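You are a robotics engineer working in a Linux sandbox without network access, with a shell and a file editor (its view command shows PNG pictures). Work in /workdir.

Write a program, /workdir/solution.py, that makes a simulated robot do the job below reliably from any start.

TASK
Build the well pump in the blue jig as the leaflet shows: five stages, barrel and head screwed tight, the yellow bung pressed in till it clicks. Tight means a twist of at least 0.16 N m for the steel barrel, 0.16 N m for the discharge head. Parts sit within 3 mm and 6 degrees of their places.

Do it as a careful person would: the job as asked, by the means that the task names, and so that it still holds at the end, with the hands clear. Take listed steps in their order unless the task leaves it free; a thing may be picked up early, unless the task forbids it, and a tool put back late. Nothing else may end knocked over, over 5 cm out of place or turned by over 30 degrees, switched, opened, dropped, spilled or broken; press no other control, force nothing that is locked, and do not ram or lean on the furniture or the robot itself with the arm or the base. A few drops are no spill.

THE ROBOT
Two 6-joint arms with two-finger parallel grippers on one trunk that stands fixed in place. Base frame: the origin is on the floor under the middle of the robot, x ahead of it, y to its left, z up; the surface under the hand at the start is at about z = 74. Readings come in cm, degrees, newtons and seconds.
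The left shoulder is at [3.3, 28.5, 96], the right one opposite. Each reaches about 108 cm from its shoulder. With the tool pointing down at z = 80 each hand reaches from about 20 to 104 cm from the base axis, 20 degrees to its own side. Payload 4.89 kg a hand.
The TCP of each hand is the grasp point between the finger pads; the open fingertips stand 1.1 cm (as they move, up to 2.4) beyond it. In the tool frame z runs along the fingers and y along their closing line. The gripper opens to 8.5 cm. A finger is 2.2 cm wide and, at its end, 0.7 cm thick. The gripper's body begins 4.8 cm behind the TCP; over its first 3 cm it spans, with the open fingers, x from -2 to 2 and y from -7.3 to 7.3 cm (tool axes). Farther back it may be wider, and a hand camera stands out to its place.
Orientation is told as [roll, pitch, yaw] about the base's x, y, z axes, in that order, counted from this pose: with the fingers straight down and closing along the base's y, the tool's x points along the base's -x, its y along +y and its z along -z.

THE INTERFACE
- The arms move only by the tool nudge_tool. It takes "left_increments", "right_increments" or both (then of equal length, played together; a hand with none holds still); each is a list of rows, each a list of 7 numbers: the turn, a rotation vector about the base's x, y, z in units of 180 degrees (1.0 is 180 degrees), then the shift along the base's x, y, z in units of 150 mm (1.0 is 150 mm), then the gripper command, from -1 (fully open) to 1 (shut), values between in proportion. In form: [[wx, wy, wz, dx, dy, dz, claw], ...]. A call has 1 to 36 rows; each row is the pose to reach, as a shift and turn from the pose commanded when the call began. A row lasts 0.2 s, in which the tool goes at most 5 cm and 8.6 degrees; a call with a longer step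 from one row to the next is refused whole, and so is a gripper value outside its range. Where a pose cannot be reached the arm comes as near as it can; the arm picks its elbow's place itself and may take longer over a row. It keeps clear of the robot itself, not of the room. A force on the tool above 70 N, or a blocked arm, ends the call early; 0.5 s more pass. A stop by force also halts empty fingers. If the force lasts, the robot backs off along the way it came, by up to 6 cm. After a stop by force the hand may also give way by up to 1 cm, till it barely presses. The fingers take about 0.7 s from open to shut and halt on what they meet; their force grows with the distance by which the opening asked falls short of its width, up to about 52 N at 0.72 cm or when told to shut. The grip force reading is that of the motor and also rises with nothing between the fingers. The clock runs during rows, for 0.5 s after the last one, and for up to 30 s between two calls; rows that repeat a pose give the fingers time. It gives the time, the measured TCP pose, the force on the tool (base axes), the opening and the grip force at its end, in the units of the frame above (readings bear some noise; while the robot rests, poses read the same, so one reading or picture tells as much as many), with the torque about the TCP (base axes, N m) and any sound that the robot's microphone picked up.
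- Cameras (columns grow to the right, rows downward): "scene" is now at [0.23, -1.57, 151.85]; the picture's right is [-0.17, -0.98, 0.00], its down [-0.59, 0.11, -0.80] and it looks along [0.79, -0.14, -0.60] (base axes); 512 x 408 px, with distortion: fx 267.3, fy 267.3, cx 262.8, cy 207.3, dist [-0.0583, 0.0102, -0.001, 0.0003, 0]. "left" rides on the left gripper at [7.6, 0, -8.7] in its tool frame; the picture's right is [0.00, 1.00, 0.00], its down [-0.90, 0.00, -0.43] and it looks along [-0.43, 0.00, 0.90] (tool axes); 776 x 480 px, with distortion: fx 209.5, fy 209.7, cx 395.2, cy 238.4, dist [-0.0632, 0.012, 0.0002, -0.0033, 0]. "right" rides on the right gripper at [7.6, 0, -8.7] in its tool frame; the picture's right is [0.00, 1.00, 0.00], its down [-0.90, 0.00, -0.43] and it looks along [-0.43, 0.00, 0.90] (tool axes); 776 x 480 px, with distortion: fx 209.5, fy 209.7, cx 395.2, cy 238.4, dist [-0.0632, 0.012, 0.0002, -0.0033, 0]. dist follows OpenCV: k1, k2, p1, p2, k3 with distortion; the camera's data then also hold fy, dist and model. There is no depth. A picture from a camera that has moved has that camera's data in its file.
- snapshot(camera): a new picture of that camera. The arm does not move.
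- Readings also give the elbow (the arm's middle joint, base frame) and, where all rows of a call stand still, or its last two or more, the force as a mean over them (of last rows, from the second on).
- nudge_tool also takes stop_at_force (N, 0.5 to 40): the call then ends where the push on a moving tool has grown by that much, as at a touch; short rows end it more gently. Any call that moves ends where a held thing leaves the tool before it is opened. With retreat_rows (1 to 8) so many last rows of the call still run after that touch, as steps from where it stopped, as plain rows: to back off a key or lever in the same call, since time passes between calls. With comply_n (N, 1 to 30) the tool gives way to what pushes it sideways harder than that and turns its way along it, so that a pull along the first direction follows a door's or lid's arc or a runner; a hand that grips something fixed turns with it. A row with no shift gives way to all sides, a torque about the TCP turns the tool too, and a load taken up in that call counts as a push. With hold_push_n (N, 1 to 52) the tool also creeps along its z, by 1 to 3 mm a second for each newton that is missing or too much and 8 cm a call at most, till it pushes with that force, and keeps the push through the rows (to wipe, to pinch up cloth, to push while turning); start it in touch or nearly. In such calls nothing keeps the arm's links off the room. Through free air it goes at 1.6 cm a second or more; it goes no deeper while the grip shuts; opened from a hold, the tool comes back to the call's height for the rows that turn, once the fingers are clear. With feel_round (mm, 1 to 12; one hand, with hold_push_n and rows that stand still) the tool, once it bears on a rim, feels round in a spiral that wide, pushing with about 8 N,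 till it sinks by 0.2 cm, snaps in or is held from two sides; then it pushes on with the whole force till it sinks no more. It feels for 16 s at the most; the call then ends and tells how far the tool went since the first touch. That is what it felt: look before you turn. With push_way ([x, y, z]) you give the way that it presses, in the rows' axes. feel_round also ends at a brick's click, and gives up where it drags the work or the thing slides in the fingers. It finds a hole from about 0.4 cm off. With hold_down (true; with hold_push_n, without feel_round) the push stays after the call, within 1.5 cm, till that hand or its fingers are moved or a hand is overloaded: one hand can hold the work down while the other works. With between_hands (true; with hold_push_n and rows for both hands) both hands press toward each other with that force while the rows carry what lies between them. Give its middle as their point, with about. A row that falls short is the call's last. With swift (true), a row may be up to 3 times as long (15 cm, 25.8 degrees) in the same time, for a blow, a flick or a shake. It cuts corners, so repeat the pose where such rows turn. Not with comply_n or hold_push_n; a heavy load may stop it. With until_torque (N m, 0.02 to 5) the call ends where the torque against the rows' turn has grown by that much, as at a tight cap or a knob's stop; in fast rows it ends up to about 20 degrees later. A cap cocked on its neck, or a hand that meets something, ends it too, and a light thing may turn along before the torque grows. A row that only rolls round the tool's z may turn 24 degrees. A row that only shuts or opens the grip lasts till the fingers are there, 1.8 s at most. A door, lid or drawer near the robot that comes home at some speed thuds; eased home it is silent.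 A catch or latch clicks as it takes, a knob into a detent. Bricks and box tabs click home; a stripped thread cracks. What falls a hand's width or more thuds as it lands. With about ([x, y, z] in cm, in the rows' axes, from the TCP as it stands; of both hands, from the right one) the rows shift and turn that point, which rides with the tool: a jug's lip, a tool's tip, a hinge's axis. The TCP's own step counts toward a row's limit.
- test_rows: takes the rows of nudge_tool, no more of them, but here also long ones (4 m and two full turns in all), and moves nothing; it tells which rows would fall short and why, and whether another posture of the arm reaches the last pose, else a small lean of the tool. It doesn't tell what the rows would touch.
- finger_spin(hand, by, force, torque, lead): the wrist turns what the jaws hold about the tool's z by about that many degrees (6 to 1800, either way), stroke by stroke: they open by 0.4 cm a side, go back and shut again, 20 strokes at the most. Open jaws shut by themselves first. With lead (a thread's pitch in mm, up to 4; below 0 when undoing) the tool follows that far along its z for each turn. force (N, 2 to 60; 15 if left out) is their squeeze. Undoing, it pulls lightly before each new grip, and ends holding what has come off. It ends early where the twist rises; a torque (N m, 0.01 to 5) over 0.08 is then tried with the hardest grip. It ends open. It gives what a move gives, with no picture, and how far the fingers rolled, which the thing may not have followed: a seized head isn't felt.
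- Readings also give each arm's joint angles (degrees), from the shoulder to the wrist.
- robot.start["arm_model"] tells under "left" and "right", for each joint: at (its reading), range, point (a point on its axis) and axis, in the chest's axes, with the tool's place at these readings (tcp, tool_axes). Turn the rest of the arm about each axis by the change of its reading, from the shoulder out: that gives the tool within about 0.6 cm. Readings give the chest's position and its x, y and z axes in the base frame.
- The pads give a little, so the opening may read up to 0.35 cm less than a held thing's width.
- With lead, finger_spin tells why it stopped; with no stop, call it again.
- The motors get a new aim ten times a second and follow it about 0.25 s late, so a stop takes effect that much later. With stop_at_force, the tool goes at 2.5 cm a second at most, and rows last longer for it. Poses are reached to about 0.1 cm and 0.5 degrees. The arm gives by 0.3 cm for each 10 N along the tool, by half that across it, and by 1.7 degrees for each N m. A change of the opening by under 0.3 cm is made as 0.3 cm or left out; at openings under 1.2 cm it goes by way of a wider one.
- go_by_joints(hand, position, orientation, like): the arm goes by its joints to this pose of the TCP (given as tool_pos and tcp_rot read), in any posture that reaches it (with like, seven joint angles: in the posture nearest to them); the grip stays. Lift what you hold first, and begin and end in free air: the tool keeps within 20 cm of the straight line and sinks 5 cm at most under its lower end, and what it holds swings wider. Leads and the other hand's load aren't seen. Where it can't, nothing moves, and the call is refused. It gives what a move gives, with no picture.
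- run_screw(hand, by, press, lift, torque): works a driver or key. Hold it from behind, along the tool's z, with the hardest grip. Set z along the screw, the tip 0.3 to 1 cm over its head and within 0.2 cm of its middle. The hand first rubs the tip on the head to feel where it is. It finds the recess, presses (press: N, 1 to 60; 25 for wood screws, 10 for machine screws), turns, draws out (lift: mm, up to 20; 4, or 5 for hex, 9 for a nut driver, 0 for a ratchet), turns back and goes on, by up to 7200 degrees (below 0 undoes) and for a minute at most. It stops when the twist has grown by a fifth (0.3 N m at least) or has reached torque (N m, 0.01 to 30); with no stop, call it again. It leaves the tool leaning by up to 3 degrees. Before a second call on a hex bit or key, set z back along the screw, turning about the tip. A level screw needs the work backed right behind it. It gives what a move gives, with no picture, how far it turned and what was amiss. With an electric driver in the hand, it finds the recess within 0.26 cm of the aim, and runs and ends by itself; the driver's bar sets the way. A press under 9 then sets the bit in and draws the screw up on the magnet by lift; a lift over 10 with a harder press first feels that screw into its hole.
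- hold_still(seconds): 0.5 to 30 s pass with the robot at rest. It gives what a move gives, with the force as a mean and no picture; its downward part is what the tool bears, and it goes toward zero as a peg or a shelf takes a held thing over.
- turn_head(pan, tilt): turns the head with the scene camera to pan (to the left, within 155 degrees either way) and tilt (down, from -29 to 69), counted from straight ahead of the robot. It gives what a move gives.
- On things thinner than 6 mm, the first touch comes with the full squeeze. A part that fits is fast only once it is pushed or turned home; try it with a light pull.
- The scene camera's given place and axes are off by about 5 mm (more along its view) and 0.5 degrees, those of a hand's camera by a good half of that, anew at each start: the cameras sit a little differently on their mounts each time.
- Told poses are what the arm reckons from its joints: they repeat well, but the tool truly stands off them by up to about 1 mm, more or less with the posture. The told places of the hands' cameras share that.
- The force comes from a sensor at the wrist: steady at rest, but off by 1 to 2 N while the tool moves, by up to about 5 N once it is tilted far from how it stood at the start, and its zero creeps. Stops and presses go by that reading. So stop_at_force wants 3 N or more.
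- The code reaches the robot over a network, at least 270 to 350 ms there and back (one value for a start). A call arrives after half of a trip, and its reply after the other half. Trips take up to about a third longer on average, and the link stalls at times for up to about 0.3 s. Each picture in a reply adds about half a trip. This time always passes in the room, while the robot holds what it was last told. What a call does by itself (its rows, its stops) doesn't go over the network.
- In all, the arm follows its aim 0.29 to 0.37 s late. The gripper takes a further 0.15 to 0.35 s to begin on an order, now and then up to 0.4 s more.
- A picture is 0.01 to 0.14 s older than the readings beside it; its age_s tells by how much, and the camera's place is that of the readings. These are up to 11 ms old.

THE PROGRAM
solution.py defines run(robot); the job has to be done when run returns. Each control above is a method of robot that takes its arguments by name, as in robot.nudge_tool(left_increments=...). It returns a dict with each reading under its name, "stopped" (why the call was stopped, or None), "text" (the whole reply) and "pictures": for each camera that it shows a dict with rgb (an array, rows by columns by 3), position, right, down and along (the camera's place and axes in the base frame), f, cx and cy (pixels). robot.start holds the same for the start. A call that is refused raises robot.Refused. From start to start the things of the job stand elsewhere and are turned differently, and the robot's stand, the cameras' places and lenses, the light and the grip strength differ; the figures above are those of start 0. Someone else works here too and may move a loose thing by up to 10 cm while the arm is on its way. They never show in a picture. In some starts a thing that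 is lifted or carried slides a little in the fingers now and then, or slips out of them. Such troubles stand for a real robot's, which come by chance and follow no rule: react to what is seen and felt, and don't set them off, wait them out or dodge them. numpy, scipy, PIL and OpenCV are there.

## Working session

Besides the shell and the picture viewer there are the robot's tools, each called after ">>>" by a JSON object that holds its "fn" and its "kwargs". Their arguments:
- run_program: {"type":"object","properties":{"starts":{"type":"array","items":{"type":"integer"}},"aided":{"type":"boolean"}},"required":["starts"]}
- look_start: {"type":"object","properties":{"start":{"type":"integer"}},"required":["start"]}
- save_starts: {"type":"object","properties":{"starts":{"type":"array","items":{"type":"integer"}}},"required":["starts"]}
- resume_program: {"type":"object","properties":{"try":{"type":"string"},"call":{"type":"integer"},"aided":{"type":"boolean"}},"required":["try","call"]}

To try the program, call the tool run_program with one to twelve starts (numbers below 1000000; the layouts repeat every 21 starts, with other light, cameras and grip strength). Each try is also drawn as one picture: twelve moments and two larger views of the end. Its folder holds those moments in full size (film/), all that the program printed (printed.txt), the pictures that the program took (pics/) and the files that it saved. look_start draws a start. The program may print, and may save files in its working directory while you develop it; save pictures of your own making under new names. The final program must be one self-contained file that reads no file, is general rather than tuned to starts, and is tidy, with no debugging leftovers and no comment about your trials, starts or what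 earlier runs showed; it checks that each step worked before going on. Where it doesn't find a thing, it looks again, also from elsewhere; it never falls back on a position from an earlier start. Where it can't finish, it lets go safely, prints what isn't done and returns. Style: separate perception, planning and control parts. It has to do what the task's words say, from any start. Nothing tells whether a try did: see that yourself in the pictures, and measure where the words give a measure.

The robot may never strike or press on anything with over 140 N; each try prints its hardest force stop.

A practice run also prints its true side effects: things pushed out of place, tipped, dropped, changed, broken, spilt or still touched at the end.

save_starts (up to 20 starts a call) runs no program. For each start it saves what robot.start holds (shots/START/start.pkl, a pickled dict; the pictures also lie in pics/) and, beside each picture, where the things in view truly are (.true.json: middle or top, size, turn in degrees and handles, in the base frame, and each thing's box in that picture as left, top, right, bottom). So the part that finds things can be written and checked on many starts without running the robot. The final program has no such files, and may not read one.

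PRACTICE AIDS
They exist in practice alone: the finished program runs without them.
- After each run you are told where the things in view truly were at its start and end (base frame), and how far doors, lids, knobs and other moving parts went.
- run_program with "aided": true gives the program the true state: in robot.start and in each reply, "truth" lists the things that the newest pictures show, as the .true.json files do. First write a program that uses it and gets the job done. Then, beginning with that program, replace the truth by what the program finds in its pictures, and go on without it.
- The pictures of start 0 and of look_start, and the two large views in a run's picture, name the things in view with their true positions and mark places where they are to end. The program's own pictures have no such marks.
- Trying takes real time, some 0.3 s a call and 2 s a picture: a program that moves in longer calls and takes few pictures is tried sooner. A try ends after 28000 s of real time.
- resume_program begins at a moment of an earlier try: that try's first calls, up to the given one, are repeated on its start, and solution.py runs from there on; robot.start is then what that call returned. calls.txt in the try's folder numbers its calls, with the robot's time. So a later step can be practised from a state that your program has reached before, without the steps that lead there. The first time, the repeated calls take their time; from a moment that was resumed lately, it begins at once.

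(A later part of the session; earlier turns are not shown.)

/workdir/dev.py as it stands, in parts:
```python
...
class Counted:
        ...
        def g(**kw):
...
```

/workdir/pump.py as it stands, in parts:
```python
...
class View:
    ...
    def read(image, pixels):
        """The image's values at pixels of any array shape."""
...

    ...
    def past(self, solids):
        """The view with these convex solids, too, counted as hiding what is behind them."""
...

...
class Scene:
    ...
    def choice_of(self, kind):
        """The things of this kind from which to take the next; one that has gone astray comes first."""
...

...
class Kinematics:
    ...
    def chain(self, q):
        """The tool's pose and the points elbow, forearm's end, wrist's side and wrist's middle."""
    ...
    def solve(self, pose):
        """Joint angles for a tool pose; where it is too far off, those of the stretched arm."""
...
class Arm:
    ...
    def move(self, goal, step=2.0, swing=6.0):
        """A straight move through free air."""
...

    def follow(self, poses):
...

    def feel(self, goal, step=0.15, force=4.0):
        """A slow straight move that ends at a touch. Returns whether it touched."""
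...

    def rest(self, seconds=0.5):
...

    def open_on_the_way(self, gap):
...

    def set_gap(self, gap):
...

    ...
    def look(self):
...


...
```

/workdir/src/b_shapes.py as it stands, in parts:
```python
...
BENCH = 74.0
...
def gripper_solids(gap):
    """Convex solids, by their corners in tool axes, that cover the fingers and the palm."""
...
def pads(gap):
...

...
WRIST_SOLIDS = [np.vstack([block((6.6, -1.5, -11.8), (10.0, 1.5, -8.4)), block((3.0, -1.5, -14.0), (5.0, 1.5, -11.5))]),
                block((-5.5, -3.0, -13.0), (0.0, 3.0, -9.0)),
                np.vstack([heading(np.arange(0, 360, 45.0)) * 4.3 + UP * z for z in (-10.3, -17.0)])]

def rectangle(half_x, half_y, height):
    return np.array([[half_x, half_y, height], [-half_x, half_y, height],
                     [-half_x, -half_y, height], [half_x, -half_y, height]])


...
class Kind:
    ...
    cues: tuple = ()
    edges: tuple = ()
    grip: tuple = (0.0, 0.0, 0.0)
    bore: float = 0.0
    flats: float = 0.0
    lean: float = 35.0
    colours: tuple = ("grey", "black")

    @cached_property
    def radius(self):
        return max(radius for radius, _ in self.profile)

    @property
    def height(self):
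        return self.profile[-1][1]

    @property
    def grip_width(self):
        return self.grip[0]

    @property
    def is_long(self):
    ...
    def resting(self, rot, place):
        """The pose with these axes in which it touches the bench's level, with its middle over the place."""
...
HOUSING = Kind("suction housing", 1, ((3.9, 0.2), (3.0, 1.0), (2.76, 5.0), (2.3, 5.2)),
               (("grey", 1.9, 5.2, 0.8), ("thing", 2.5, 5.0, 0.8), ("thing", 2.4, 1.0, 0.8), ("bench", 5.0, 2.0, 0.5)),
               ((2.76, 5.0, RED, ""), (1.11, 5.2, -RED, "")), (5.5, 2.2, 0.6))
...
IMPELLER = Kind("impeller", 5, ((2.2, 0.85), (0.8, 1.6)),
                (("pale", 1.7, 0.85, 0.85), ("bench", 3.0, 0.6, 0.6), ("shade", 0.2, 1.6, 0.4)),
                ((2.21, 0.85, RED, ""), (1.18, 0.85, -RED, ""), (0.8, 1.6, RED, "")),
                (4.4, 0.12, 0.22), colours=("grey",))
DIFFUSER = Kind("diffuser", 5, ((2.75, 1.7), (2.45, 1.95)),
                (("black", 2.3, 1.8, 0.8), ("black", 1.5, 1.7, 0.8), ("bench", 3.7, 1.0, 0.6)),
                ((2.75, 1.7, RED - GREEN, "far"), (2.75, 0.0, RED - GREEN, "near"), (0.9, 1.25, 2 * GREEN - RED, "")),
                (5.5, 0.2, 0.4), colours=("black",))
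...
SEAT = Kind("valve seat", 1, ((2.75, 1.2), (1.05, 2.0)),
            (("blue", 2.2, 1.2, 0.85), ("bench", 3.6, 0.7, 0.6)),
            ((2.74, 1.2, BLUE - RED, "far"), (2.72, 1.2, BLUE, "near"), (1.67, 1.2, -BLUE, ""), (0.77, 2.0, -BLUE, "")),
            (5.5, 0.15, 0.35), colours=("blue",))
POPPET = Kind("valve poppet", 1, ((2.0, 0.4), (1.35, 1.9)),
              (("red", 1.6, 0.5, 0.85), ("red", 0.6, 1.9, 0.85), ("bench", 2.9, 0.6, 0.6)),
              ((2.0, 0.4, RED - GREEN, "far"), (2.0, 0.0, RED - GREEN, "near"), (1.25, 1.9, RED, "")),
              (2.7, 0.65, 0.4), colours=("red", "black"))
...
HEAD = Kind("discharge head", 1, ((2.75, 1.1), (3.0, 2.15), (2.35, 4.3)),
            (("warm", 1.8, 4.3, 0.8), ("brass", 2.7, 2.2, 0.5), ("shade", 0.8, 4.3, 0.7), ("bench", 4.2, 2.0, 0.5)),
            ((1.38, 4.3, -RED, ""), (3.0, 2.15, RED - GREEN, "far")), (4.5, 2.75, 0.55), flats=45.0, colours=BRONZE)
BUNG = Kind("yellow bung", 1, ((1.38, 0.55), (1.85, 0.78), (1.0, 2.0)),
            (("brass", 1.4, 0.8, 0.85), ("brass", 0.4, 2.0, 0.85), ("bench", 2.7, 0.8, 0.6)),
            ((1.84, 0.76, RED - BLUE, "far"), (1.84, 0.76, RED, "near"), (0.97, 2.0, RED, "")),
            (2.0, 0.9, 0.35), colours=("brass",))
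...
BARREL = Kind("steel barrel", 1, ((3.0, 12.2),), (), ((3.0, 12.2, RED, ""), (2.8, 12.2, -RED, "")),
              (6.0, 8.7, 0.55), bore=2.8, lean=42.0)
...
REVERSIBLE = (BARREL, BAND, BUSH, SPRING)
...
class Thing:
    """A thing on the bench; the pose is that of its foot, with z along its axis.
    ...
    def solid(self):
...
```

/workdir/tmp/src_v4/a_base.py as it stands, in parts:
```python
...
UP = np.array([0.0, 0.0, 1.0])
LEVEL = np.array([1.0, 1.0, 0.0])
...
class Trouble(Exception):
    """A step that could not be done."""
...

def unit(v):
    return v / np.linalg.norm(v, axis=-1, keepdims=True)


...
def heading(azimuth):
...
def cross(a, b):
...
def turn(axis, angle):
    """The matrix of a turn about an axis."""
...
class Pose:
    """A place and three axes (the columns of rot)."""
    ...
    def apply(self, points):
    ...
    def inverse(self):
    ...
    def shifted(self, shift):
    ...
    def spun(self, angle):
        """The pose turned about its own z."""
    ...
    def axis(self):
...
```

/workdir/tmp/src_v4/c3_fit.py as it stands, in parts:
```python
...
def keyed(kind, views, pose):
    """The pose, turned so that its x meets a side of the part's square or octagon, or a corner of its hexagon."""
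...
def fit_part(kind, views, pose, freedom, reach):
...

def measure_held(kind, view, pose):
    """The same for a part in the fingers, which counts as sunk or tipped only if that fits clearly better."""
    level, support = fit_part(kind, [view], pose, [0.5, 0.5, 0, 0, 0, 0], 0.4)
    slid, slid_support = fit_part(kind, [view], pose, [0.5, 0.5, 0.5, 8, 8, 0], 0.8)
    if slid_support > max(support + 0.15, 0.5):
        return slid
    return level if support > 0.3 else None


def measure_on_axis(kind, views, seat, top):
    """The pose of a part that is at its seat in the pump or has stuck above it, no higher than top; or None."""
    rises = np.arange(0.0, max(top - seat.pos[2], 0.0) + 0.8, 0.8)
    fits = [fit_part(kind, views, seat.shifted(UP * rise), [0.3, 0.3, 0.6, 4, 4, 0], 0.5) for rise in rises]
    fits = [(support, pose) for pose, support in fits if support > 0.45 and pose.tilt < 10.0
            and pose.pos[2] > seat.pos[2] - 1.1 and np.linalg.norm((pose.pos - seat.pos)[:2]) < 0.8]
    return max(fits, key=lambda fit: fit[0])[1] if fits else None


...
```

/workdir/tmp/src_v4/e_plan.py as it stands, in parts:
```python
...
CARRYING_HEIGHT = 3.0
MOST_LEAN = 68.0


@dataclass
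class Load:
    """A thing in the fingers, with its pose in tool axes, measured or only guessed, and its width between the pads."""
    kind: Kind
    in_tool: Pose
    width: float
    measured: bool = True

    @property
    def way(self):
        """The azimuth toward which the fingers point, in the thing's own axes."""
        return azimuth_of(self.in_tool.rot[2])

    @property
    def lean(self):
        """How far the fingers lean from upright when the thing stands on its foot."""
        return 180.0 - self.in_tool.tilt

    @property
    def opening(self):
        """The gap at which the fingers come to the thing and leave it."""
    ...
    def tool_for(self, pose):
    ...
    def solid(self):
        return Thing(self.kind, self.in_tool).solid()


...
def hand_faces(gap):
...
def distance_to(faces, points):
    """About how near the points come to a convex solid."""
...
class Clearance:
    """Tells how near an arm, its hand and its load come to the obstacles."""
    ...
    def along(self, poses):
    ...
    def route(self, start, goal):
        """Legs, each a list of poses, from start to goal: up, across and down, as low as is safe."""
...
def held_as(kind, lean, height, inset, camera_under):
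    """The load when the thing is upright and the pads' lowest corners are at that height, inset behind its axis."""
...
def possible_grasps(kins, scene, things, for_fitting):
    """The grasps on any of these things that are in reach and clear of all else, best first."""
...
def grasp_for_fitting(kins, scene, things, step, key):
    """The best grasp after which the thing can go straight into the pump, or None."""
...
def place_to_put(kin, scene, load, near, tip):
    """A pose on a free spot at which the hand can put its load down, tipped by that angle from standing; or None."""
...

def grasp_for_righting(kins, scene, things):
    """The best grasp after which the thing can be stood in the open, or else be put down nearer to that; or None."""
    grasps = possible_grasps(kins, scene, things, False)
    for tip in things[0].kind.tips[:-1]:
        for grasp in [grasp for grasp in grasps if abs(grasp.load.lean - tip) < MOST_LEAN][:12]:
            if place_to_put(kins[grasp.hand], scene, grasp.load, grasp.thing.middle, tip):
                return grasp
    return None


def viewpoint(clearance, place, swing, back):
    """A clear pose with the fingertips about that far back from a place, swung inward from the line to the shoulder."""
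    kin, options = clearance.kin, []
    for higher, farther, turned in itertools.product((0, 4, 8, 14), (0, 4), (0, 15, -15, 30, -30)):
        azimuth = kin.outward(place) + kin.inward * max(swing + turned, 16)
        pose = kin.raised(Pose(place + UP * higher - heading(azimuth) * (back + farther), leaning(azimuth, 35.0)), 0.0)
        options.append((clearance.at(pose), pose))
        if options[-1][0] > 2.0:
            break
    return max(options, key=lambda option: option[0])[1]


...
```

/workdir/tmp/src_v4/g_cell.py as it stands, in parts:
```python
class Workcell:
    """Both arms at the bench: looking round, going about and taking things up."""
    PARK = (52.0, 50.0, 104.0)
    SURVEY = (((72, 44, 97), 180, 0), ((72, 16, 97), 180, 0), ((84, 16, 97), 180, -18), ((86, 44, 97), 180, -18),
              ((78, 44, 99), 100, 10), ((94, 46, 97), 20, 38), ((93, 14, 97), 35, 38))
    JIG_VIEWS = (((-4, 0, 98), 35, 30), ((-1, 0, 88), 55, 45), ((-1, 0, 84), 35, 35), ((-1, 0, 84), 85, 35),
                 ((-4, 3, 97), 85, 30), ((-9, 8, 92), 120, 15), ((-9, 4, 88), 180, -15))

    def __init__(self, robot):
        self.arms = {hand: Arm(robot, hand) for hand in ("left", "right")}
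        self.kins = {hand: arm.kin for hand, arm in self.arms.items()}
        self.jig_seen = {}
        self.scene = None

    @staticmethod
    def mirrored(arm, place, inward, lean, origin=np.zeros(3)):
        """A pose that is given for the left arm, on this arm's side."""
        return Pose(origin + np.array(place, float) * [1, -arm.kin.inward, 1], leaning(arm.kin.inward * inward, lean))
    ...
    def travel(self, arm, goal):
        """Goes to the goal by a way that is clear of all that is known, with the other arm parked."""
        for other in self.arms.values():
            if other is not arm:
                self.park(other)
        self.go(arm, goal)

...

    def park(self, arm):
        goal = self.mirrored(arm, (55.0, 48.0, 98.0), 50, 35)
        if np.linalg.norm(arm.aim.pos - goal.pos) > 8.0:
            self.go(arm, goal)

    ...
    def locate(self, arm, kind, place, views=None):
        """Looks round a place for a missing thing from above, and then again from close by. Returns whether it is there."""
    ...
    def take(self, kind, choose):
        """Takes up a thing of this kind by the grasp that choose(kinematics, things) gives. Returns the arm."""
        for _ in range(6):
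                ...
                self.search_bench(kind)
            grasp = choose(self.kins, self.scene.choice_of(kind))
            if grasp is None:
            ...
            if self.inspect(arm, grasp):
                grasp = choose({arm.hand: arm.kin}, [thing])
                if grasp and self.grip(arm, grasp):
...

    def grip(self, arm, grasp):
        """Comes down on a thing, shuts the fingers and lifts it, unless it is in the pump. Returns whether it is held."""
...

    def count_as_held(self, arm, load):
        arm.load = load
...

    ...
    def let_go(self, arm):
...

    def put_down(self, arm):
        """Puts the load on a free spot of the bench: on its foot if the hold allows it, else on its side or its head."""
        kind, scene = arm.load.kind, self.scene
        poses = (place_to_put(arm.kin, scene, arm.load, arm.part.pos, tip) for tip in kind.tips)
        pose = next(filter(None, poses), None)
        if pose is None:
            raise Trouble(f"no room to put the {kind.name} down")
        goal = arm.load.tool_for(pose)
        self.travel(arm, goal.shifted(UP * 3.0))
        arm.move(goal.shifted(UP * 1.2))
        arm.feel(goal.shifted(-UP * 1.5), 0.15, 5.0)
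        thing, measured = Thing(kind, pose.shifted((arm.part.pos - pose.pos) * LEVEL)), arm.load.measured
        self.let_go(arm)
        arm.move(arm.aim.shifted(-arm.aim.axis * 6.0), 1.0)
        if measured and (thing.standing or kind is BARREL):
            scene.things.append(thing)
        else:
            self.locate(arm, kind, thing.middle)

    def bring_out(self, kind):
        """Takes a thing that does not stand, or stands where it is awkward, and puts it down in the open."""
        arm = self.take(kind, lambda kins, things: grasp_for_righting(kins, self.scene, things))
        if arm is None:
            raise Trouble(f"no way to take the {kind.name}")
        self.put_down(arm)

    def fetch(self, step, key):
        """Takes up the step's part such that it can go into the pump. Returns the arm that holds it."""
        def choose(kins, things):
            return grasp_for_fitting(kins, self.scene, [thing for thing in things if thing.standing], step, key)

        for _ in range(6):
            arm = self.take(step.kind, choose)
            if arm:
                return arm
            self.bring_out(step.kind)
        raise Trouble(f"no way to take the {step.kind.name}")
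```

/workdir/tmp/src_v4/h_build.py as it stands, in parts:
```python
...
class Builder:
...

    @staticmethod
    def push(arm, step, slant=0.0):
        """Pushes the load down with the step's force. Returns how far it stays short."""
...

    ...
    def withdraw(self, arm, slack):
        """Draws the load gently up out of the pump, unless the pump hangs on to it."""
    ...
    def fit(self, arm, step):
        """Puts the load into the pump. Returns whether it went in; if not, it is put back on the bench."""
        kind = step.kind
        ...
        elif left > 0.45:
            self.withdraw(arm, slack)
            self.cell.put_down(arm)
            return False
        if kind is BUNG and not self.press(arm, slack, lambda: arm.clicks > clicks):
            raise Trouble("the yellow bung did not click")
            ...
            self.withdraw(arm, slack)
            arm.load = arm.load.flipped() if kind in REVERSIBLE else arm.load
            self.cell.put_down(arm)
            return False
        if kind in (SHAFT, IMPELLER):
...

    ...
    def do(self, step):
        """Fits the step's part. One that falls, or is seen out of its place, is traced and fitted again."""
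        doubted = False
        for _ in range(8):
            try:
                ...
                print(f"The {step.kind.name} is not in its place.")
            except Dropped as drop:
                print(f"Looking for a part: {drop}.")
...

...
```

```bash
cd /workdir; cat > tmp/ed.py <<'P'
def sub(f,a,b):
    f='/workdir/src/'+f; s=open(f).read(); assert s.count(a)==1,(f,a,s.count(a)); open(f,'w').write(s.replace(a,b))
def between(f,a,z,b):
    f='/workdir/src/'+f; s=open(f).read(); assert s.count(a)==1,(f,a,s.count(a)); i=s.index(a); j=s.index(z,i+len(a)) if z else len(s); open(f,'w').write(s[:i]+b+s[j:])
P
python3 - <<'P'
import sys; sys.path.insert(0,'tmp')
from ed import *
sub('a_base.py','''def unit(v):''','''class Slid(Trouble):
    """A part is no longer seen in the fingers as it was taken."""


def unit(v):''')
between('b_shapes.py','''    @property
    def tips(self):''','''    @cached_property
    def rims''','')
sub('b_shapes.py','''def rectangle(half_x''','''def hand_points(gap):
    """Points all over the hand, in tool axes."""
    return np.vstack([np.linspace(a, b, 9) for solid in gripper_solids(gap) + WRIST_SOLIDS
                      for a, b in itertools.combinations(solid, 2)])


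def rectangle(half_x''')
between('c3_fit.py','def measure_held','def measure_on_axis','''def measure_held(kind, view, pose):
    """The same for a part in the fingers; None also if it has clearly sunk, tipped or shifted in them."""
    level, support = fit_part(kind, [view], pose, [0.5, 0.5, 0, 0, 0, 0], 0.4)
    free, free_support = fit_part(kind, [view], pose, [0.5, 0.5, 0.5, 8, 8, 0], 0.8)
    change = pose.inverse() @ free
    if free_support > max(support + 0.15, 0.5) and (change.pos[2] < -0.35 or change.tilt > 4.5):
        return None
    return level if (support > 0.3 or free_support > 0.45) and np.linalg.norm(level.pos - pose.pos) < 0.4 else None


''')
# planning
between('e_plan.py','''    """A thing in the fingers''','''    @property
    def way''','''    """A thing in the fingers, with its pose in tool axes, measured or only guessed, and its width between the pads.

    sag: how much lower it may hang than that pose says.
    """
    kind: Kind
    in_tool: Pose
    width: float
    measured: bool = True
    sag: float = 0.0

''')
sub('e_plan.py','''        return Thing(self.kind, self.in_tool).solid()
''','''        solid = Thing(self.kind, self.in_tool).solid()
        return np.vstack([solid, solid - self.in_tool.axis * self.sag]) if self.sag else solid
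''')
between('e_plan.py','def grasp_for_righting','def viewpoint','''def meeting_poses(left, right):
    """Poses of a part in which two tools, given in its axes, face each other over the front of the bench; low ones first."""
    def frame(across, common):
        return np.column_stack([across, common, cross(across, common)])

    own = frame(unit(right.axis - left.axis), unit(right.axis + left.axis))
    for height, ahead, yaw in itertools.product((11.0, 15.0, 20.0), (35.0, 15.0, 55.0, -5.0), (0.0, 20.0, -20.0)):
        rot = turn(UP, yaw) @ frame(heading(90.0), turn([0, 1, 0], -ahead) @ -UP) @ own.T
        yield Pose(np.array([69.0, 0.0, BENCH + height]), rot)


def handover(giver, taker, scene, load):
    """The pose in which an arm offers its load to the other, and the other's hold on it, from its top; or None."""
    kind, obstacles, options = load.kind, scene.obstacles(), []
    offering, points = Clearance(giver, obstacles, load.opening), load.in_tool.apply(np.zeros((0, 3)))
    points = load.in_tool.inverse().apply(np.vstack([hand_points(load.width), hand_points(load.opening)]))
    for lean, spin, camera_under in itertools.product((35.0, 50.0), (90.0, -90.0), (False, True)):
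        hold = held_as(kind, lean, kind.grip[1] + 0.1, kind.grip[2] - 0.2, camera_under)
        hold = replace(hold, in_tool=hold.in_tool.spun(spin - load.way), measured=False)
        tools = [held.in_tool.inverse() for held in (load, hold)]
        for part in meeting_poses(*tools[::-int(giver.inward)]) if lean < 40.0 or not camera_under else ():
            if offering.along((part @ tools[0]).shifted(-part.axis * back) for back in (0.0, HANDOVER_GAP)) > 1.0:
                taking = Clearance(taker, np.vstack([obstacles, part.apply(points)]), hold.opening)
                if taking.along((part @ tools[1]).shifted(part.axis * back) for back in (0.0, 2.0, HANDOVER_GAP)) > 0.25:
                    options.append((part.pos[2] + 0.2 * lean + 6.0 * camera_under, part, hold))
                    break
    return min(options, key=lambda option: option[0])[1:] if options else None


def grasp_for_righting(kins, scene, things):
    """The best grasp after which the thing can be stood in the open, else handed over, else laid down; or None."""
    def stands(grasp):
        return place_to_put(kins[grasp.hand], scene, grasp.load, grasp.thing.middle, 0.0)

    def passes(grasp):
        return handover(kins[grasp.hand], kins[OTHER_HAND[grasp.hand]], scene, grasp.load)

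    grasps = possible_grasps({hand: kins[hand] for hand in hands}, scene, things, False)
    by_top = [grasp for grasp in grasps if grasp.load.lean < MOST_LEAN]
    by_foot = [grasp for grasp in grasps if grasp.load.lean > 90.0 and not grasp.load.kind.is_long]
    return next(itertools.chain(filter(stands, by_top[:12]), filter(passes, by_foot[:6]), grasps), None)


''')
sub('e_plan.py',"offering, points = Clearance(giver, obstacles, load.opening), load.in_tool.apply(np.zeros((0, 3)))","offering = Clearance(giver, obstacles, load.opening)")
sub('e_plan.py',"def grasp_for_righting(kins, scene, things):","def grasp_for_righting(kins, hands, scene, things):")
sub('e_plan.py','MOST_LEAN = 68.0\n','MOST_LEAN = 68.0\nHANDOVER_GAP = 6.0\nOTHER_HAND = {"left": "right", "right": "left"}\n')
# control
sub('g_cell.py','''        self.scene = None

    @staticmethod
    def mirrored''','''        self.scene = None
        self.regrips = 0

    @staticmethod
    def mirrored''')
between('g_cell.py','''        for other in self.arms.values():
            if other is not arm:''','''    def park''','''        self.park(self.arms[OTHER_HAND[arm.hand]])
        self.go(arm, goal)

    def go(self, arm, goal, *more_obstacles):
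        obstacles = np.vstack([self.scene.obstacles(), *more_obstacles])
        for leg in Clearance(arm.kin, obstacles, arm.gap, arm.load).route(arm.aim, goal):
            arm.follow(leg)

''')
sub('g_cell.py','by the grasp that choose(kinematics, things) gives','by the grasp that choose(hands, things) gives')
sub('g_cell.py','grasp = choose(self.kins, self.scene.choice_of(kind))','grasp = choose(list(self.arms), self.scene.choice_of(kind))')
sub('g_cell.py','grasp = choose({arm.hand: arm.kin}, [thing])','grasp = choose([arm.hand], [thing])')
between('g_cell.py','''    @staticmethod
    def check_hold''','''    def count_as_held''','''    def check_hold(self, arm, with_key=False):
        """Looks at how the load sits in the fingers. Returns the view, in which the load hides what is behind it."""
        view, load, kind = arm.look(), arm.load, arm.load.kind
        pose = measure_held(kind, view, arm.part)
        if pose is not None:
            load.in_tool = view.tool.inverse() @ (keyed(kind, [view], pose) if with_key else pose)
        elif self.regrips < self.MOST_REGRIPS:
            self.regrips += 1
            load.measured, load.sag = False, kind.height - kind.grip[1]
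            arm.move(arm.aim.shifted(UP * load.sag), 0.7)
            raise Slid(f"the {kind.name} has slid in the fingers")
        return view.past([Thing(kind, arm.part).solid()])

''')
sub('g_cell.py','''    PARK = (52.0''','''    MOST_REGRIPS = 3
    PARK = (52.0''')
between('g_cell.py','''    def put_down''',None,'''    def put_down(self, arm):
        """Puts the load on a free spot of the bench: on its foot if the hold allows it, else on its side or its head."""
        load, kind, scene = arm.load, arm.load.kind, self.scene
        poses = (place_to_put(arm.kin, scene, load, arm.part.pos, tip) for tip in (0.0, 90.0, 180.0))
        pose = next(filter(None, poses), None)
        if pose is None:
            raise Trouble(f"no room to put the {kind.name} down")
        goal = load.tool_for(pose)
        self.travel(arm, goal.shifted(UP * (3.0 + load.sag)))
        arm.move(goal.shifted(UP * (1.2 + load.sag)))
        arm.feel(goal.shifted(-UP * 1.5), 0.15, 5.0)
        thing = Thing(kind, pose.shifted((arm.part.pos - pose.pos) * LEVEL))
        self.let_go(arm)
        arm.move(arm.aim.shifted(-arm.aim.axis * 6.0), 1.0)
        if load.measured and (thing.standing or kind is BARREL):
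            scene.things.append(thing)
        else:
            self.locate(arm, kind, thing.middle)

    def hand_over(self, giver):
        """Lets the other hand take the load by its top, if it can. Returns the arm that holds it then."""
        taker = self.arms[OTHER_HAND[giver.hand]]
        plan = handover(giver.kin, taker.kin, self.scene, giver.load)
        if plan is None:
            return giver
        part, hold = plan
        self.travel(giver, giver.load.tool_for(part))
        giver.rest()
        tool, away = hold.tool_for(giver.part), giver.part.axis * HANDOVER_GAP
        taker.open_on_the_way(hold.opening)
        self.go(taker, tool.shifted(away), giver.aim.apply(hand_points(giver.gap)))
        taker.feel(tool, 0.3, 6.0)
        taker.set_gap(0.0)
        if abs(taker.gap - hold.width) > 0.5:
            taker.set_gap(hold.opening)
            taker.move(tool.shifted(away), 1.0)
            return giver
        self.let_go(giver)
        self.count_as_held(taker, hold)
        giver.move(giver.aim.shifted(-away), 1.0)
        return taker

    def bring_out(self, kind):
        """Takes a thing that does not stand, or stands where it is awkward, and puts it down in the open."""
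        arm = self.take(kind, lambda hands, things: grasp_for_righting(self.kins, hands, self.scene, things))
        if arm is None:
            raise Trouble(f"no way to take the {kind.name}")
        self.put_down(self.hand_over(arm) if arm.load.lean > 90.0 and not kind.is_long else arm)

    def fetch(self, step, key):
        """Takes up the step's part such that it can go into the pump, after putting down what is held. Returns the arm."""
        def choose(hands, things):
            kins = {hand: self.kins[hand] for hand in hands}
            return grasp_for_fitting(kins, self.scene, [thing for thing in things if thing.standing], step, key)

        for arm in self.arms.values():
            if arm.load:
                self.put_down(arm)
        for _ in range(6):
            arm = self.take(step.kind, choose)
            if arm:
                return arm
            self.bring_out(step.kind)
        raise Trouble(f"no way to take the {step.kind.name}")
''')
sub('h_build.py','''Returns whether it went in; if not, it is put back on the bench."""''','''Returns whether it went in; if not, it is drawn out again."""''')
sub('h_build.py','''            self.withdraw(arm, slack)
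            self.cell.put_down(arm)
            return False
        if kind is BUNG''','''            self.withdraw(arm, slack)
            return False
        if kind is BUNG''')
sub('h_build.py','''if kind in REVERSIBLE else arm.load
            self.cell.put_down(arm)
''','''if kind in REVERSIBLE else arm.load
''')
sub('h_build.py','''        doubted = False
        for _ in range(8):''','''        doubted, self.cell.regrips = False, 0
        for _ in range(10):''')
sub('h_build.py','''            except Dropped as drop:''','''            except Slid as slid:
                print(f"Taking a part anew: {slid}.")
            except Dropped as drop:''')
P
./build.sh; cat > tmp/t57.py <<'P'
import sys,time; sys.path.insert(0,'/workdir/tmp')
from views import *
for run,kind in (('63',BUNG),('65',HEAD),('68',DIFFUSER),('70',DIFFUSER)):
    _,b=pickle.load(open('/workdir/runs/021_start%s/state_stopped.pkl'%run,'rb')); c=b.cell; s=c.scene
    th=s.choice_of(kind)[0]
    for K in [kind]+([IMPELLER,SEAT,POPPET,HOUSING] if run=='70' else []):
        if K is not kind:
            s.things.remove(th); th=Thing(K,K.resting(turn([1,0,0],180),th.middle),tumbled=True); s.things.append(th)
        t=time.time(); gs=possible_grasps(c.kins,s,[th],False); t1=time.time()-t
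        t=time.time(); g=grasp_for_righting(c.kins,['left','right'],s,[th]); print(run,K.name,len(gs),'%.1fs %.1fs'%(t1,time.time()-t),g and (g.hand,round(g.load.lean),round(g.cost,2)))
        if not g: continue
        for h in ('left','right'):
            t=time.time(); p=handover(c.kins[h],c.kins[OTHER_HAND[h]],s,g.load)
            if p:
                part,hold=p; a,bb=g.load.tool_for(part),hold.tool_for(part)
                pts=a.apply(hand_points(g.load.width)); room=min(distance_to(f,bb.inverse().apply(pts)) for f in hand_faces(hold.opening))
                print('   ',h,'%.1fs'%(time.time()-t),part.pos,part.axis.round(2),'lean',round(hold.lean),'room %.2f'%room,c.kins[h].solve(a).round(),c.kins[OTHER_HAND[h]].solve(bb).round(),'camz %.2f %.2f'%(a.rot[2,0],bb.rot[2,0]),place_to_put(c.kins[OTHER_HAND[h]],s,hold,part.pos,0.0) is not None)
            else: print('   ',h,None)
P
python3 tmp/t57.py
```

```text
63 yellow bung 101 0.5s 0.7s ('right', 145, np.float64(-0.28))
    left 0.2s [69.  0. 85.] [-0.36 -0.9  -0.25] lean 35 room 1.15 [  -5.   53.  101. -107.  153.  131.] [   3.   52.  104. -107.   26.  -33.] camz -0.03 -0.92 True
    right 0.2s [69.  0. 85.] [0.36 0.9  0.25] lean 35 room 1.15 [   5.   53.  101. -107.   27.  -30.] [  -3.   52.  101. -103.  154.  135.] camz -0.92 -0.03 True
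65 discharge head 109 1.1s 1.3s ('right', 145, np.float64(-0.35))
    left 0.2s [69.  0. 85.] [-0.36 -0.9  -0.25] lean 35 room 2.10 [  -8.   54.  100. -111.  151.  128.] [   2.   51.  106. -106.   25.  -36.] camz -0.03 -0.92 True
    right 0.2s [69.  0. 85.] [0.36 0.9  0.25] lean 35 room 2.10 [   8.   54.   97. -107.   29.  -26.] [  -2.   50.  102. -100.  155.  138.] camz -0.92 -0.03 True
68 diffuser 89 0.8s 1.0s ('right', 145, np.float64(-0.29))
    left 0.2s [69.  0. 85.] [-0.36 -0.9  -0.25] lean 35 room 2.03 [  -6.   53.  100. -108.  152.  130.] [   4.   53.  103. -107.   26.  -32.] camz -0.03 -0.92 True
    right 0.2s [69.  0. 85.] [0.36 0.9  0.25] lean 35 room 2.03 [   6.   53.  100. -107.   28.  -29.] [  -4.   52.  101. -105.  154.  133.] camz -0.92 -0.03 True
70 diffuser 170 1.3s 1.5s ('right', 145, np.float64(-0.59))
    left 0.2s [69.  0. 85.] [-0.36 -0.9  -0.25] lean 35 room 2.03 [  -6.   53.  100. -108.  152.  130.] [   4.   53.  103. -107.   26.  -32.] camz -0.03 -0.92 True
    right 0.2s [69.  0. 85.] [0.36 0.9  0.25] lean 35 room 2.03 [   6.   53.  100. -108.   28.  -29.] [  -4.   52.  101. -105.  154.  133.] camz -0.92 -0.03 True
70 impeller 177 1.2s 1.4s ('right', 145, np.float64(-0.59))
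    left 0.2s [69.  0. 85.] [-0.36 -0.9  -0.25] lean 35 room 1.63 [  -5.   53.  101. -107.  153.  131.] [   4.   53.  103. -107.   26.  -32.] camz -0.03 -0.92 True
    right 0.2s [69.  0. 85.] [0.36 0.9  0.25] lean 35 room 1.63 [   5.   53.  101. -107.   27.  -30.] [  -4.   52.  100. -104.  154.  133.] camz -0.92 -0.03 True
70 valve seat 174 1.2s 1.5s ('right', 145, np.float64(-0.59))
    left 0.2s [69.  0. 85.] [-0.36 -0.9  -0.25] lean 35 room 1.95 [  -6.   53.  100. -108.  152.  130.] [   4.   53.  103. -107.   27.  -32.] camz -0.03 -0.92 True
    right 0.2s [69.  0. 85.] [0.36 0.9  0.25] lean 35 room 1.95 [   6.   53.  100. -108.   28.  -29.] [  -4.   52.  100. -105.  154.  133.] camz -0.92 -0.03 True
70 valve poppet 177 1.3s 1.5s ('right', 145, np.float64(-0.59))
    left 0.2s [69.  0. 85.] [-0.36 -0.9  -0.25] lean 35 room 1.43 [  -5.   53.  101. -107.  153.  131.] [   3.   52.  104. -107.   26.  -33.] camz -0.03 -0.92 True
    right 0.2s [69.  0. 85.] [0.36 0.9  0.25] lean 35 room 1.43 [   5.   53.  101. -107.   27.  -30.] [  -3.   52.  101. -103.  154.  135.] camz -0.92 -0.03 True
70 suction housing 174 1.8s 2.1s ('right', 145, np.float64(-0.6))
    left 0.2s [69.  0. 85.] [-0.36 -0.9  -0.25] lean 35 room 2.04 [  -9.   55.   99. -112.  150.  126.] [   2.   52.  105. -106.   25.  -35.] camz -0.03 -0.92 True
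    right 0.2s [69.  0. 85.] [0.36 0.9  0.25] lean 35 room 2.04 [   8.   54.   95. -107.   29.  -25.] [  -2.   51.  101. -101.  155.  136.] camz -0.92 -0.03 True
```

```bash
cd /workdir; python3 - <<'P'
import sys; sys.path.insert(0,'tmp')
from ed import *
between('e_plan.py','def handover','def grasp_for_righting','''def handover(giver, taker, scene, load):
    """The pose in which an arm offers its load to the other, and the other's hold on it, from its top; or None."""
    kind, obstacles, options = load.kind, scene.obstacles(), []
    offering = Clearance(giver, obstacles, load.opening)
    hand = load.in_tool.inverse().apply(np.vstack([hand_points(load.width), hand_points(load.opening)]))
    for spin in (90.0, -90.0):
        hold = held_as(kind, 35.0, kind.grip[1] + 0.1, kind.grip[2] - 0.2, False)
        hold = replace(hold, in_tool=hold.in_tool.spun(spin - load.way), measured=False)
        tools = [held.in_tool.inverse() for held in (load, hold)]
        for part in meeting_poses(*tools[::-int(giver.inward)]):
            taking = Clearance(taker, np.vstack([obstacles, part.apply(hand)]), hold.opening)
            if (offering.along((part @ tools[0]).shifted(-part.axis * back) for back in (0.0, HANDOVER_GAP)) > 1.0
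                    and taking.along((part @ tools[1]).shifted(part.axis * back) for back in (0.0, 2.0, HANDOVER_GAP)) > 0.4):
                options.append((part, hold))
                break
    return min(options, key=lambda option: option[0].pos[2], default=None)


''')
P
./build.sh; python3 tmp/zs.py 66:779:94,-28,80 69:180:94.5,15,81 71:194:82.5,14.3,81 72:275:81.8,20.1,81 67:118:98.6,6.4,77 67:183
```

```text
(no output)
```

View /workdir/tmp/a.png

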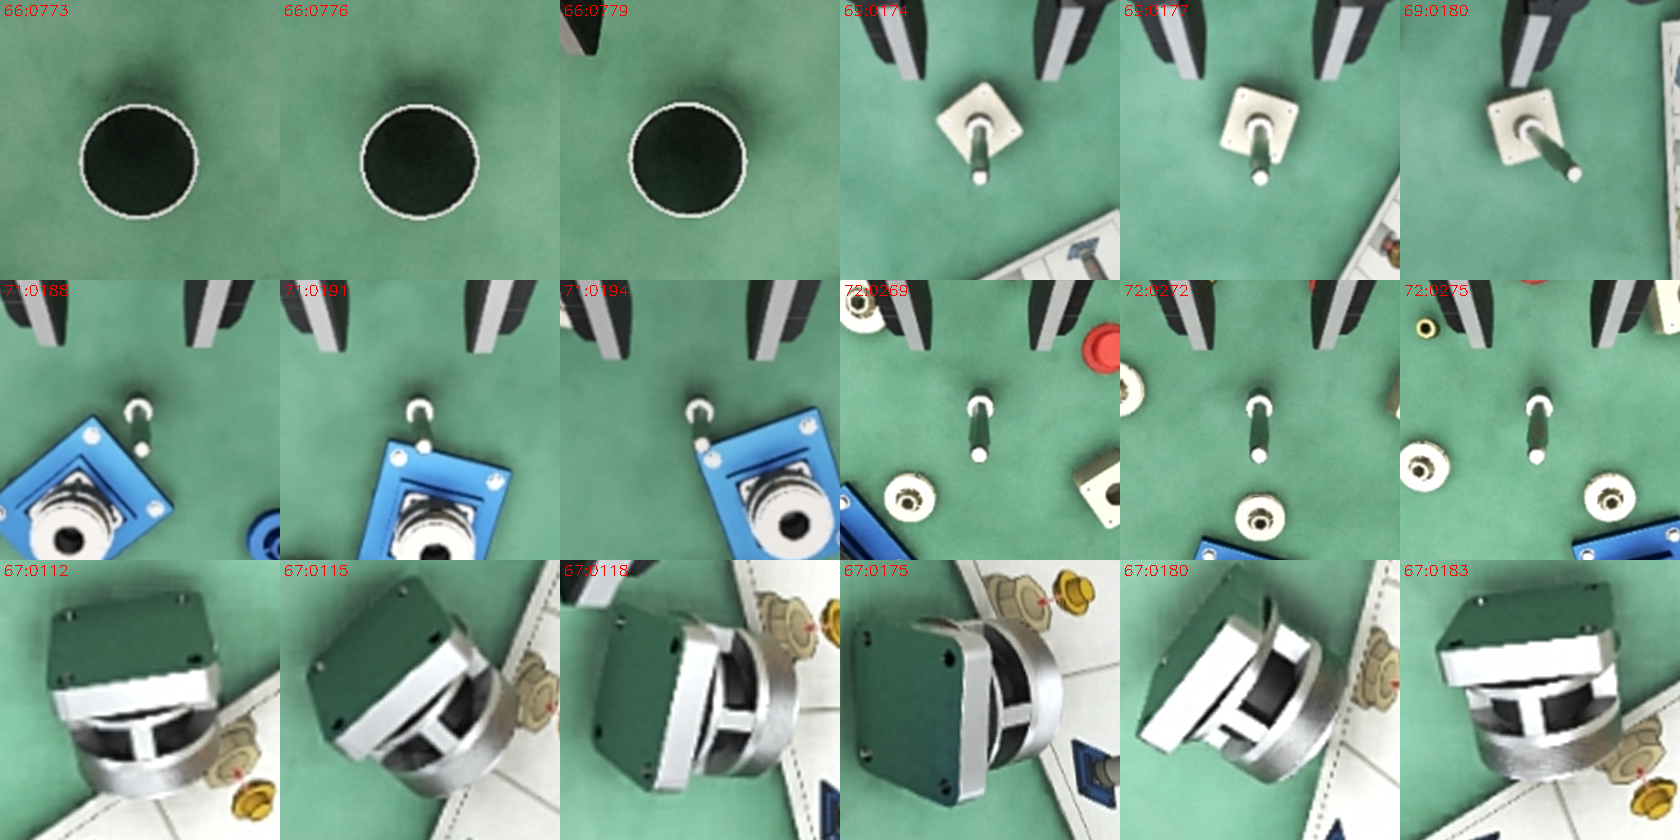

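```bash
cd /workdir; wc -l src/*; cat src/c2_detect.py
```

```text
   139 src/a_base.py
   252 src/b_shapes.py
   161 src/c1_view.py
   100 src/c2_detect.py
   165 src/c3_fit.py
   133 src/c3b_shadow.py
   187 src/c4_scene.py
    92 src/d_kin.py
   374 src/e_plan.py
   101 src/f_arm.py
   289 src/g_cell.py
   283 src/h_build.py
  2276 total
def ramp(value, low, high):
    return np.clip((value - low) / (high - low), 0, 1)


def colour_classes(view):
    """Maps, from 0 to 1, of how each pixel's colour compares with that of the bench's green mat."""
    logs = np.log(cv2.GaussianBlur(view.rgb.astype(np.float32), (0, 0), 0.6) + 8)
    tone = np.stack([logs[..., 0] - logs[..., 1], logs[..., 2] - logs[..., 1], logs[..., 1]], -1)
    greenish = (tone[..., 0] < -0.2) & (tone[..., 1] < -0.04) & (tone[..., 2] > 4.0) & (view.clear > 0)
    if greenish.sum() > 500:
        tone -= np.median(tone[greenish], 0)
    red, blue, light = tone[..., 0], tone[..., 1], tone[..., 2]
    thing = ramp(np.hypot(red - 0.03, blue), 0.11, 0.25)
    warm = ramp(red, 0.15, 0.28) * ramp(red, 0.9, 0.75)
    neutral = warm * ramp(red - blue, 0.55, 0.4)
    return {"thing": thing, "bench": 1 - thing, "warm": warm * ramp(light, -0.75, -0.5),
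            "grey": neutral * ramp(light, -0.6, -0.4), "pale": neutral * ramp(light, -0.15, 0.1),
            "black": warm * ramp(light, -0.35, -0.55), "shade": ramp(light, 0.1, -0.3),
            "blue": ramp(blue - red, 0.2, 0.45), "red": ramp(red, 0.65, 0.85),
            "brass": warm * ramp(red - blue, 0.35, 0.6)}


class BenchMap:
    """A grid over part of the bench on which things are looked for, in one or more views."""
    CELL = 0.3

    def __init__(self, views, low, high):
        xs, ys = (np.arange(a, b, self.CELL, dtype=np.float32) for a, b in zip(low, high))
        x, y = np.meshgrid(xs, ys, indexing="ij")
        self.cells = np.stack([x, y, np.full_like(x, BENCH)], -1)
        self.views = views
        self.classes = [{name: (255 * level).astype(np.uint8) for name, level in colour_classes(view).items()}
                        for view in views]
        self.pixels = {}

    def layer(self, index, name, height):
        """A colour class, as it looks on the level plane at that height; zero where it is hidden."""
        view = self.views[index]
        if (index, height) not in self.pixels:
            self.pixels[index, height] = view.project(self.cells + UP * height).astype(np.float32)
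        shown, clear = (cv2.remap(image, self.pixels[index, height], None, cv2.INTER_LINEAR)
                        for image in (self.classes[index][name], view.clear))
        return shown * clear / 255, clear

    def kernel(self, points):
        half = math.ceil(np.abs(points).max() / self.CELL) + 1
        spots = points / self.CELL + half
        kernel = np.histogram2d(*spots.T, bins=2 * half + 1, range=[[-0.5, 2 * half + 0.5]] * 2)[0]
        return (kernel / kernel.sum()).astype(np.float32)

    def score(self, cues):
        """How well each cell fits cues (colour class, points round it, height, least share), over all views."""
        total, weights = 0.0, 1e-3
        kernels = [self.kernel(points) for _, points, _, _ in cues]
        for index, view in enumerate(self.views):
            fit, weight = 1.0, unit(view.camera.pos - self.cells)[..., 2] ** 6
            for (name, _, height, least), kernel in zip(cues, kernels):
                shown, clear = (cv2.filter2D(m, -1, kernel) for m in self.layer(index, name, height))
                share = shown / np.maximum(clear, 1e-3)
                fit = fit * ramp(share, 0.4 * least, least) * (0.85 + 0.15 * share)
                weight = weight * ramp(clear, 0.5, 0.9)
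            total, weights = total + fit * weight, weights + weight
        return total / np.maximum(weights, 0.05)

    def candidates(self, kind, floor=0.3):
        """Places where a thing of this kind may be, best first."""
        self.pixels = {}
        if kind is BARREL:
            return self._lying_barrels(floor)
        ring = heading(np.arange(0, 360, 3.0))[:, :2]
        score = self.score([(name, ring * radius, height, least) for name, radius, height, least in kind.cues])
        return [Thing(kind, upright(self.cells[cell]), value) for cell, value in self.peaks(score, kind.radius, floor)]

    def peaks(self, score, radius, floor):
        """(cell, score) of the cells that are the best within the radius, best first."""
        score = cv2.GaussianBlur(score, (0, 0), 0.7)
        cells = np.argwhere((score > floor) & (score == ndimage.maximum_filter(score, int(2 * radius / self.CELL))))
        return sorted(((tuple(cell), float(score[tuple(cell)])) for cell in cells), key=lambda peak: -peak[1])

    def furniture(self):
        """Cells where no view shows the mat, and that join up with the map's border."""
        mat = np.max([self.layer(index, "bench", 0.0)[0] for index in range(len(self.views))], 0)
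        covered = ndimage.grey_closing((mat < 0.5).astype(np.uint8), (7, 7), mode="nearest")
        labels = ndimage.label(ndimage.grey_opening(covered, (7, 12), mode="nearest"))[0]
        return np.isin(labels, np.r_[labels[0], labels[-1], labels[:, 0], labels[:, -1]]) & (labels > 0)

    def _lying_barrels(self, floor):
        def patch(lengths, widths, angle):
            u, v = np.meshgrid(lengths, widths)
            return (u.reshape(-1, 1) * heading(angle) + v.reshape(-1, 1) * heading(angle + 90))[:, :2]

        half, radius, angles = BARREL.height / 2, BARREL.radius, np.arange(0, 180, 10.0)
        length, width = np.arange(-half + 0.3, half, 0.2), np.arange(-1.2, 1.3, 0.2)
        scores = np.array([self.score([("warm", patch(length, width, angle), 2 * radius - 0.2, 0.95),
                                       ("bench", patch(length, [-radius - 1.0, radius + 1.0], angle), radius, 0.85),
                                       ("bench", patch([-half - 2.0, half + 2.0], width, angle), radius, 0.3)])
                           for angle in angles])
        best = angles[np.argmax(scores, 0)]
        return [Thing(BARREL, on_side(self.cells[cell] + UP * radius, best[cell], BARREL.height), score, either_way=True)
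                for cell, score in self.peaks(scores.max(0), radius, floor)]
```

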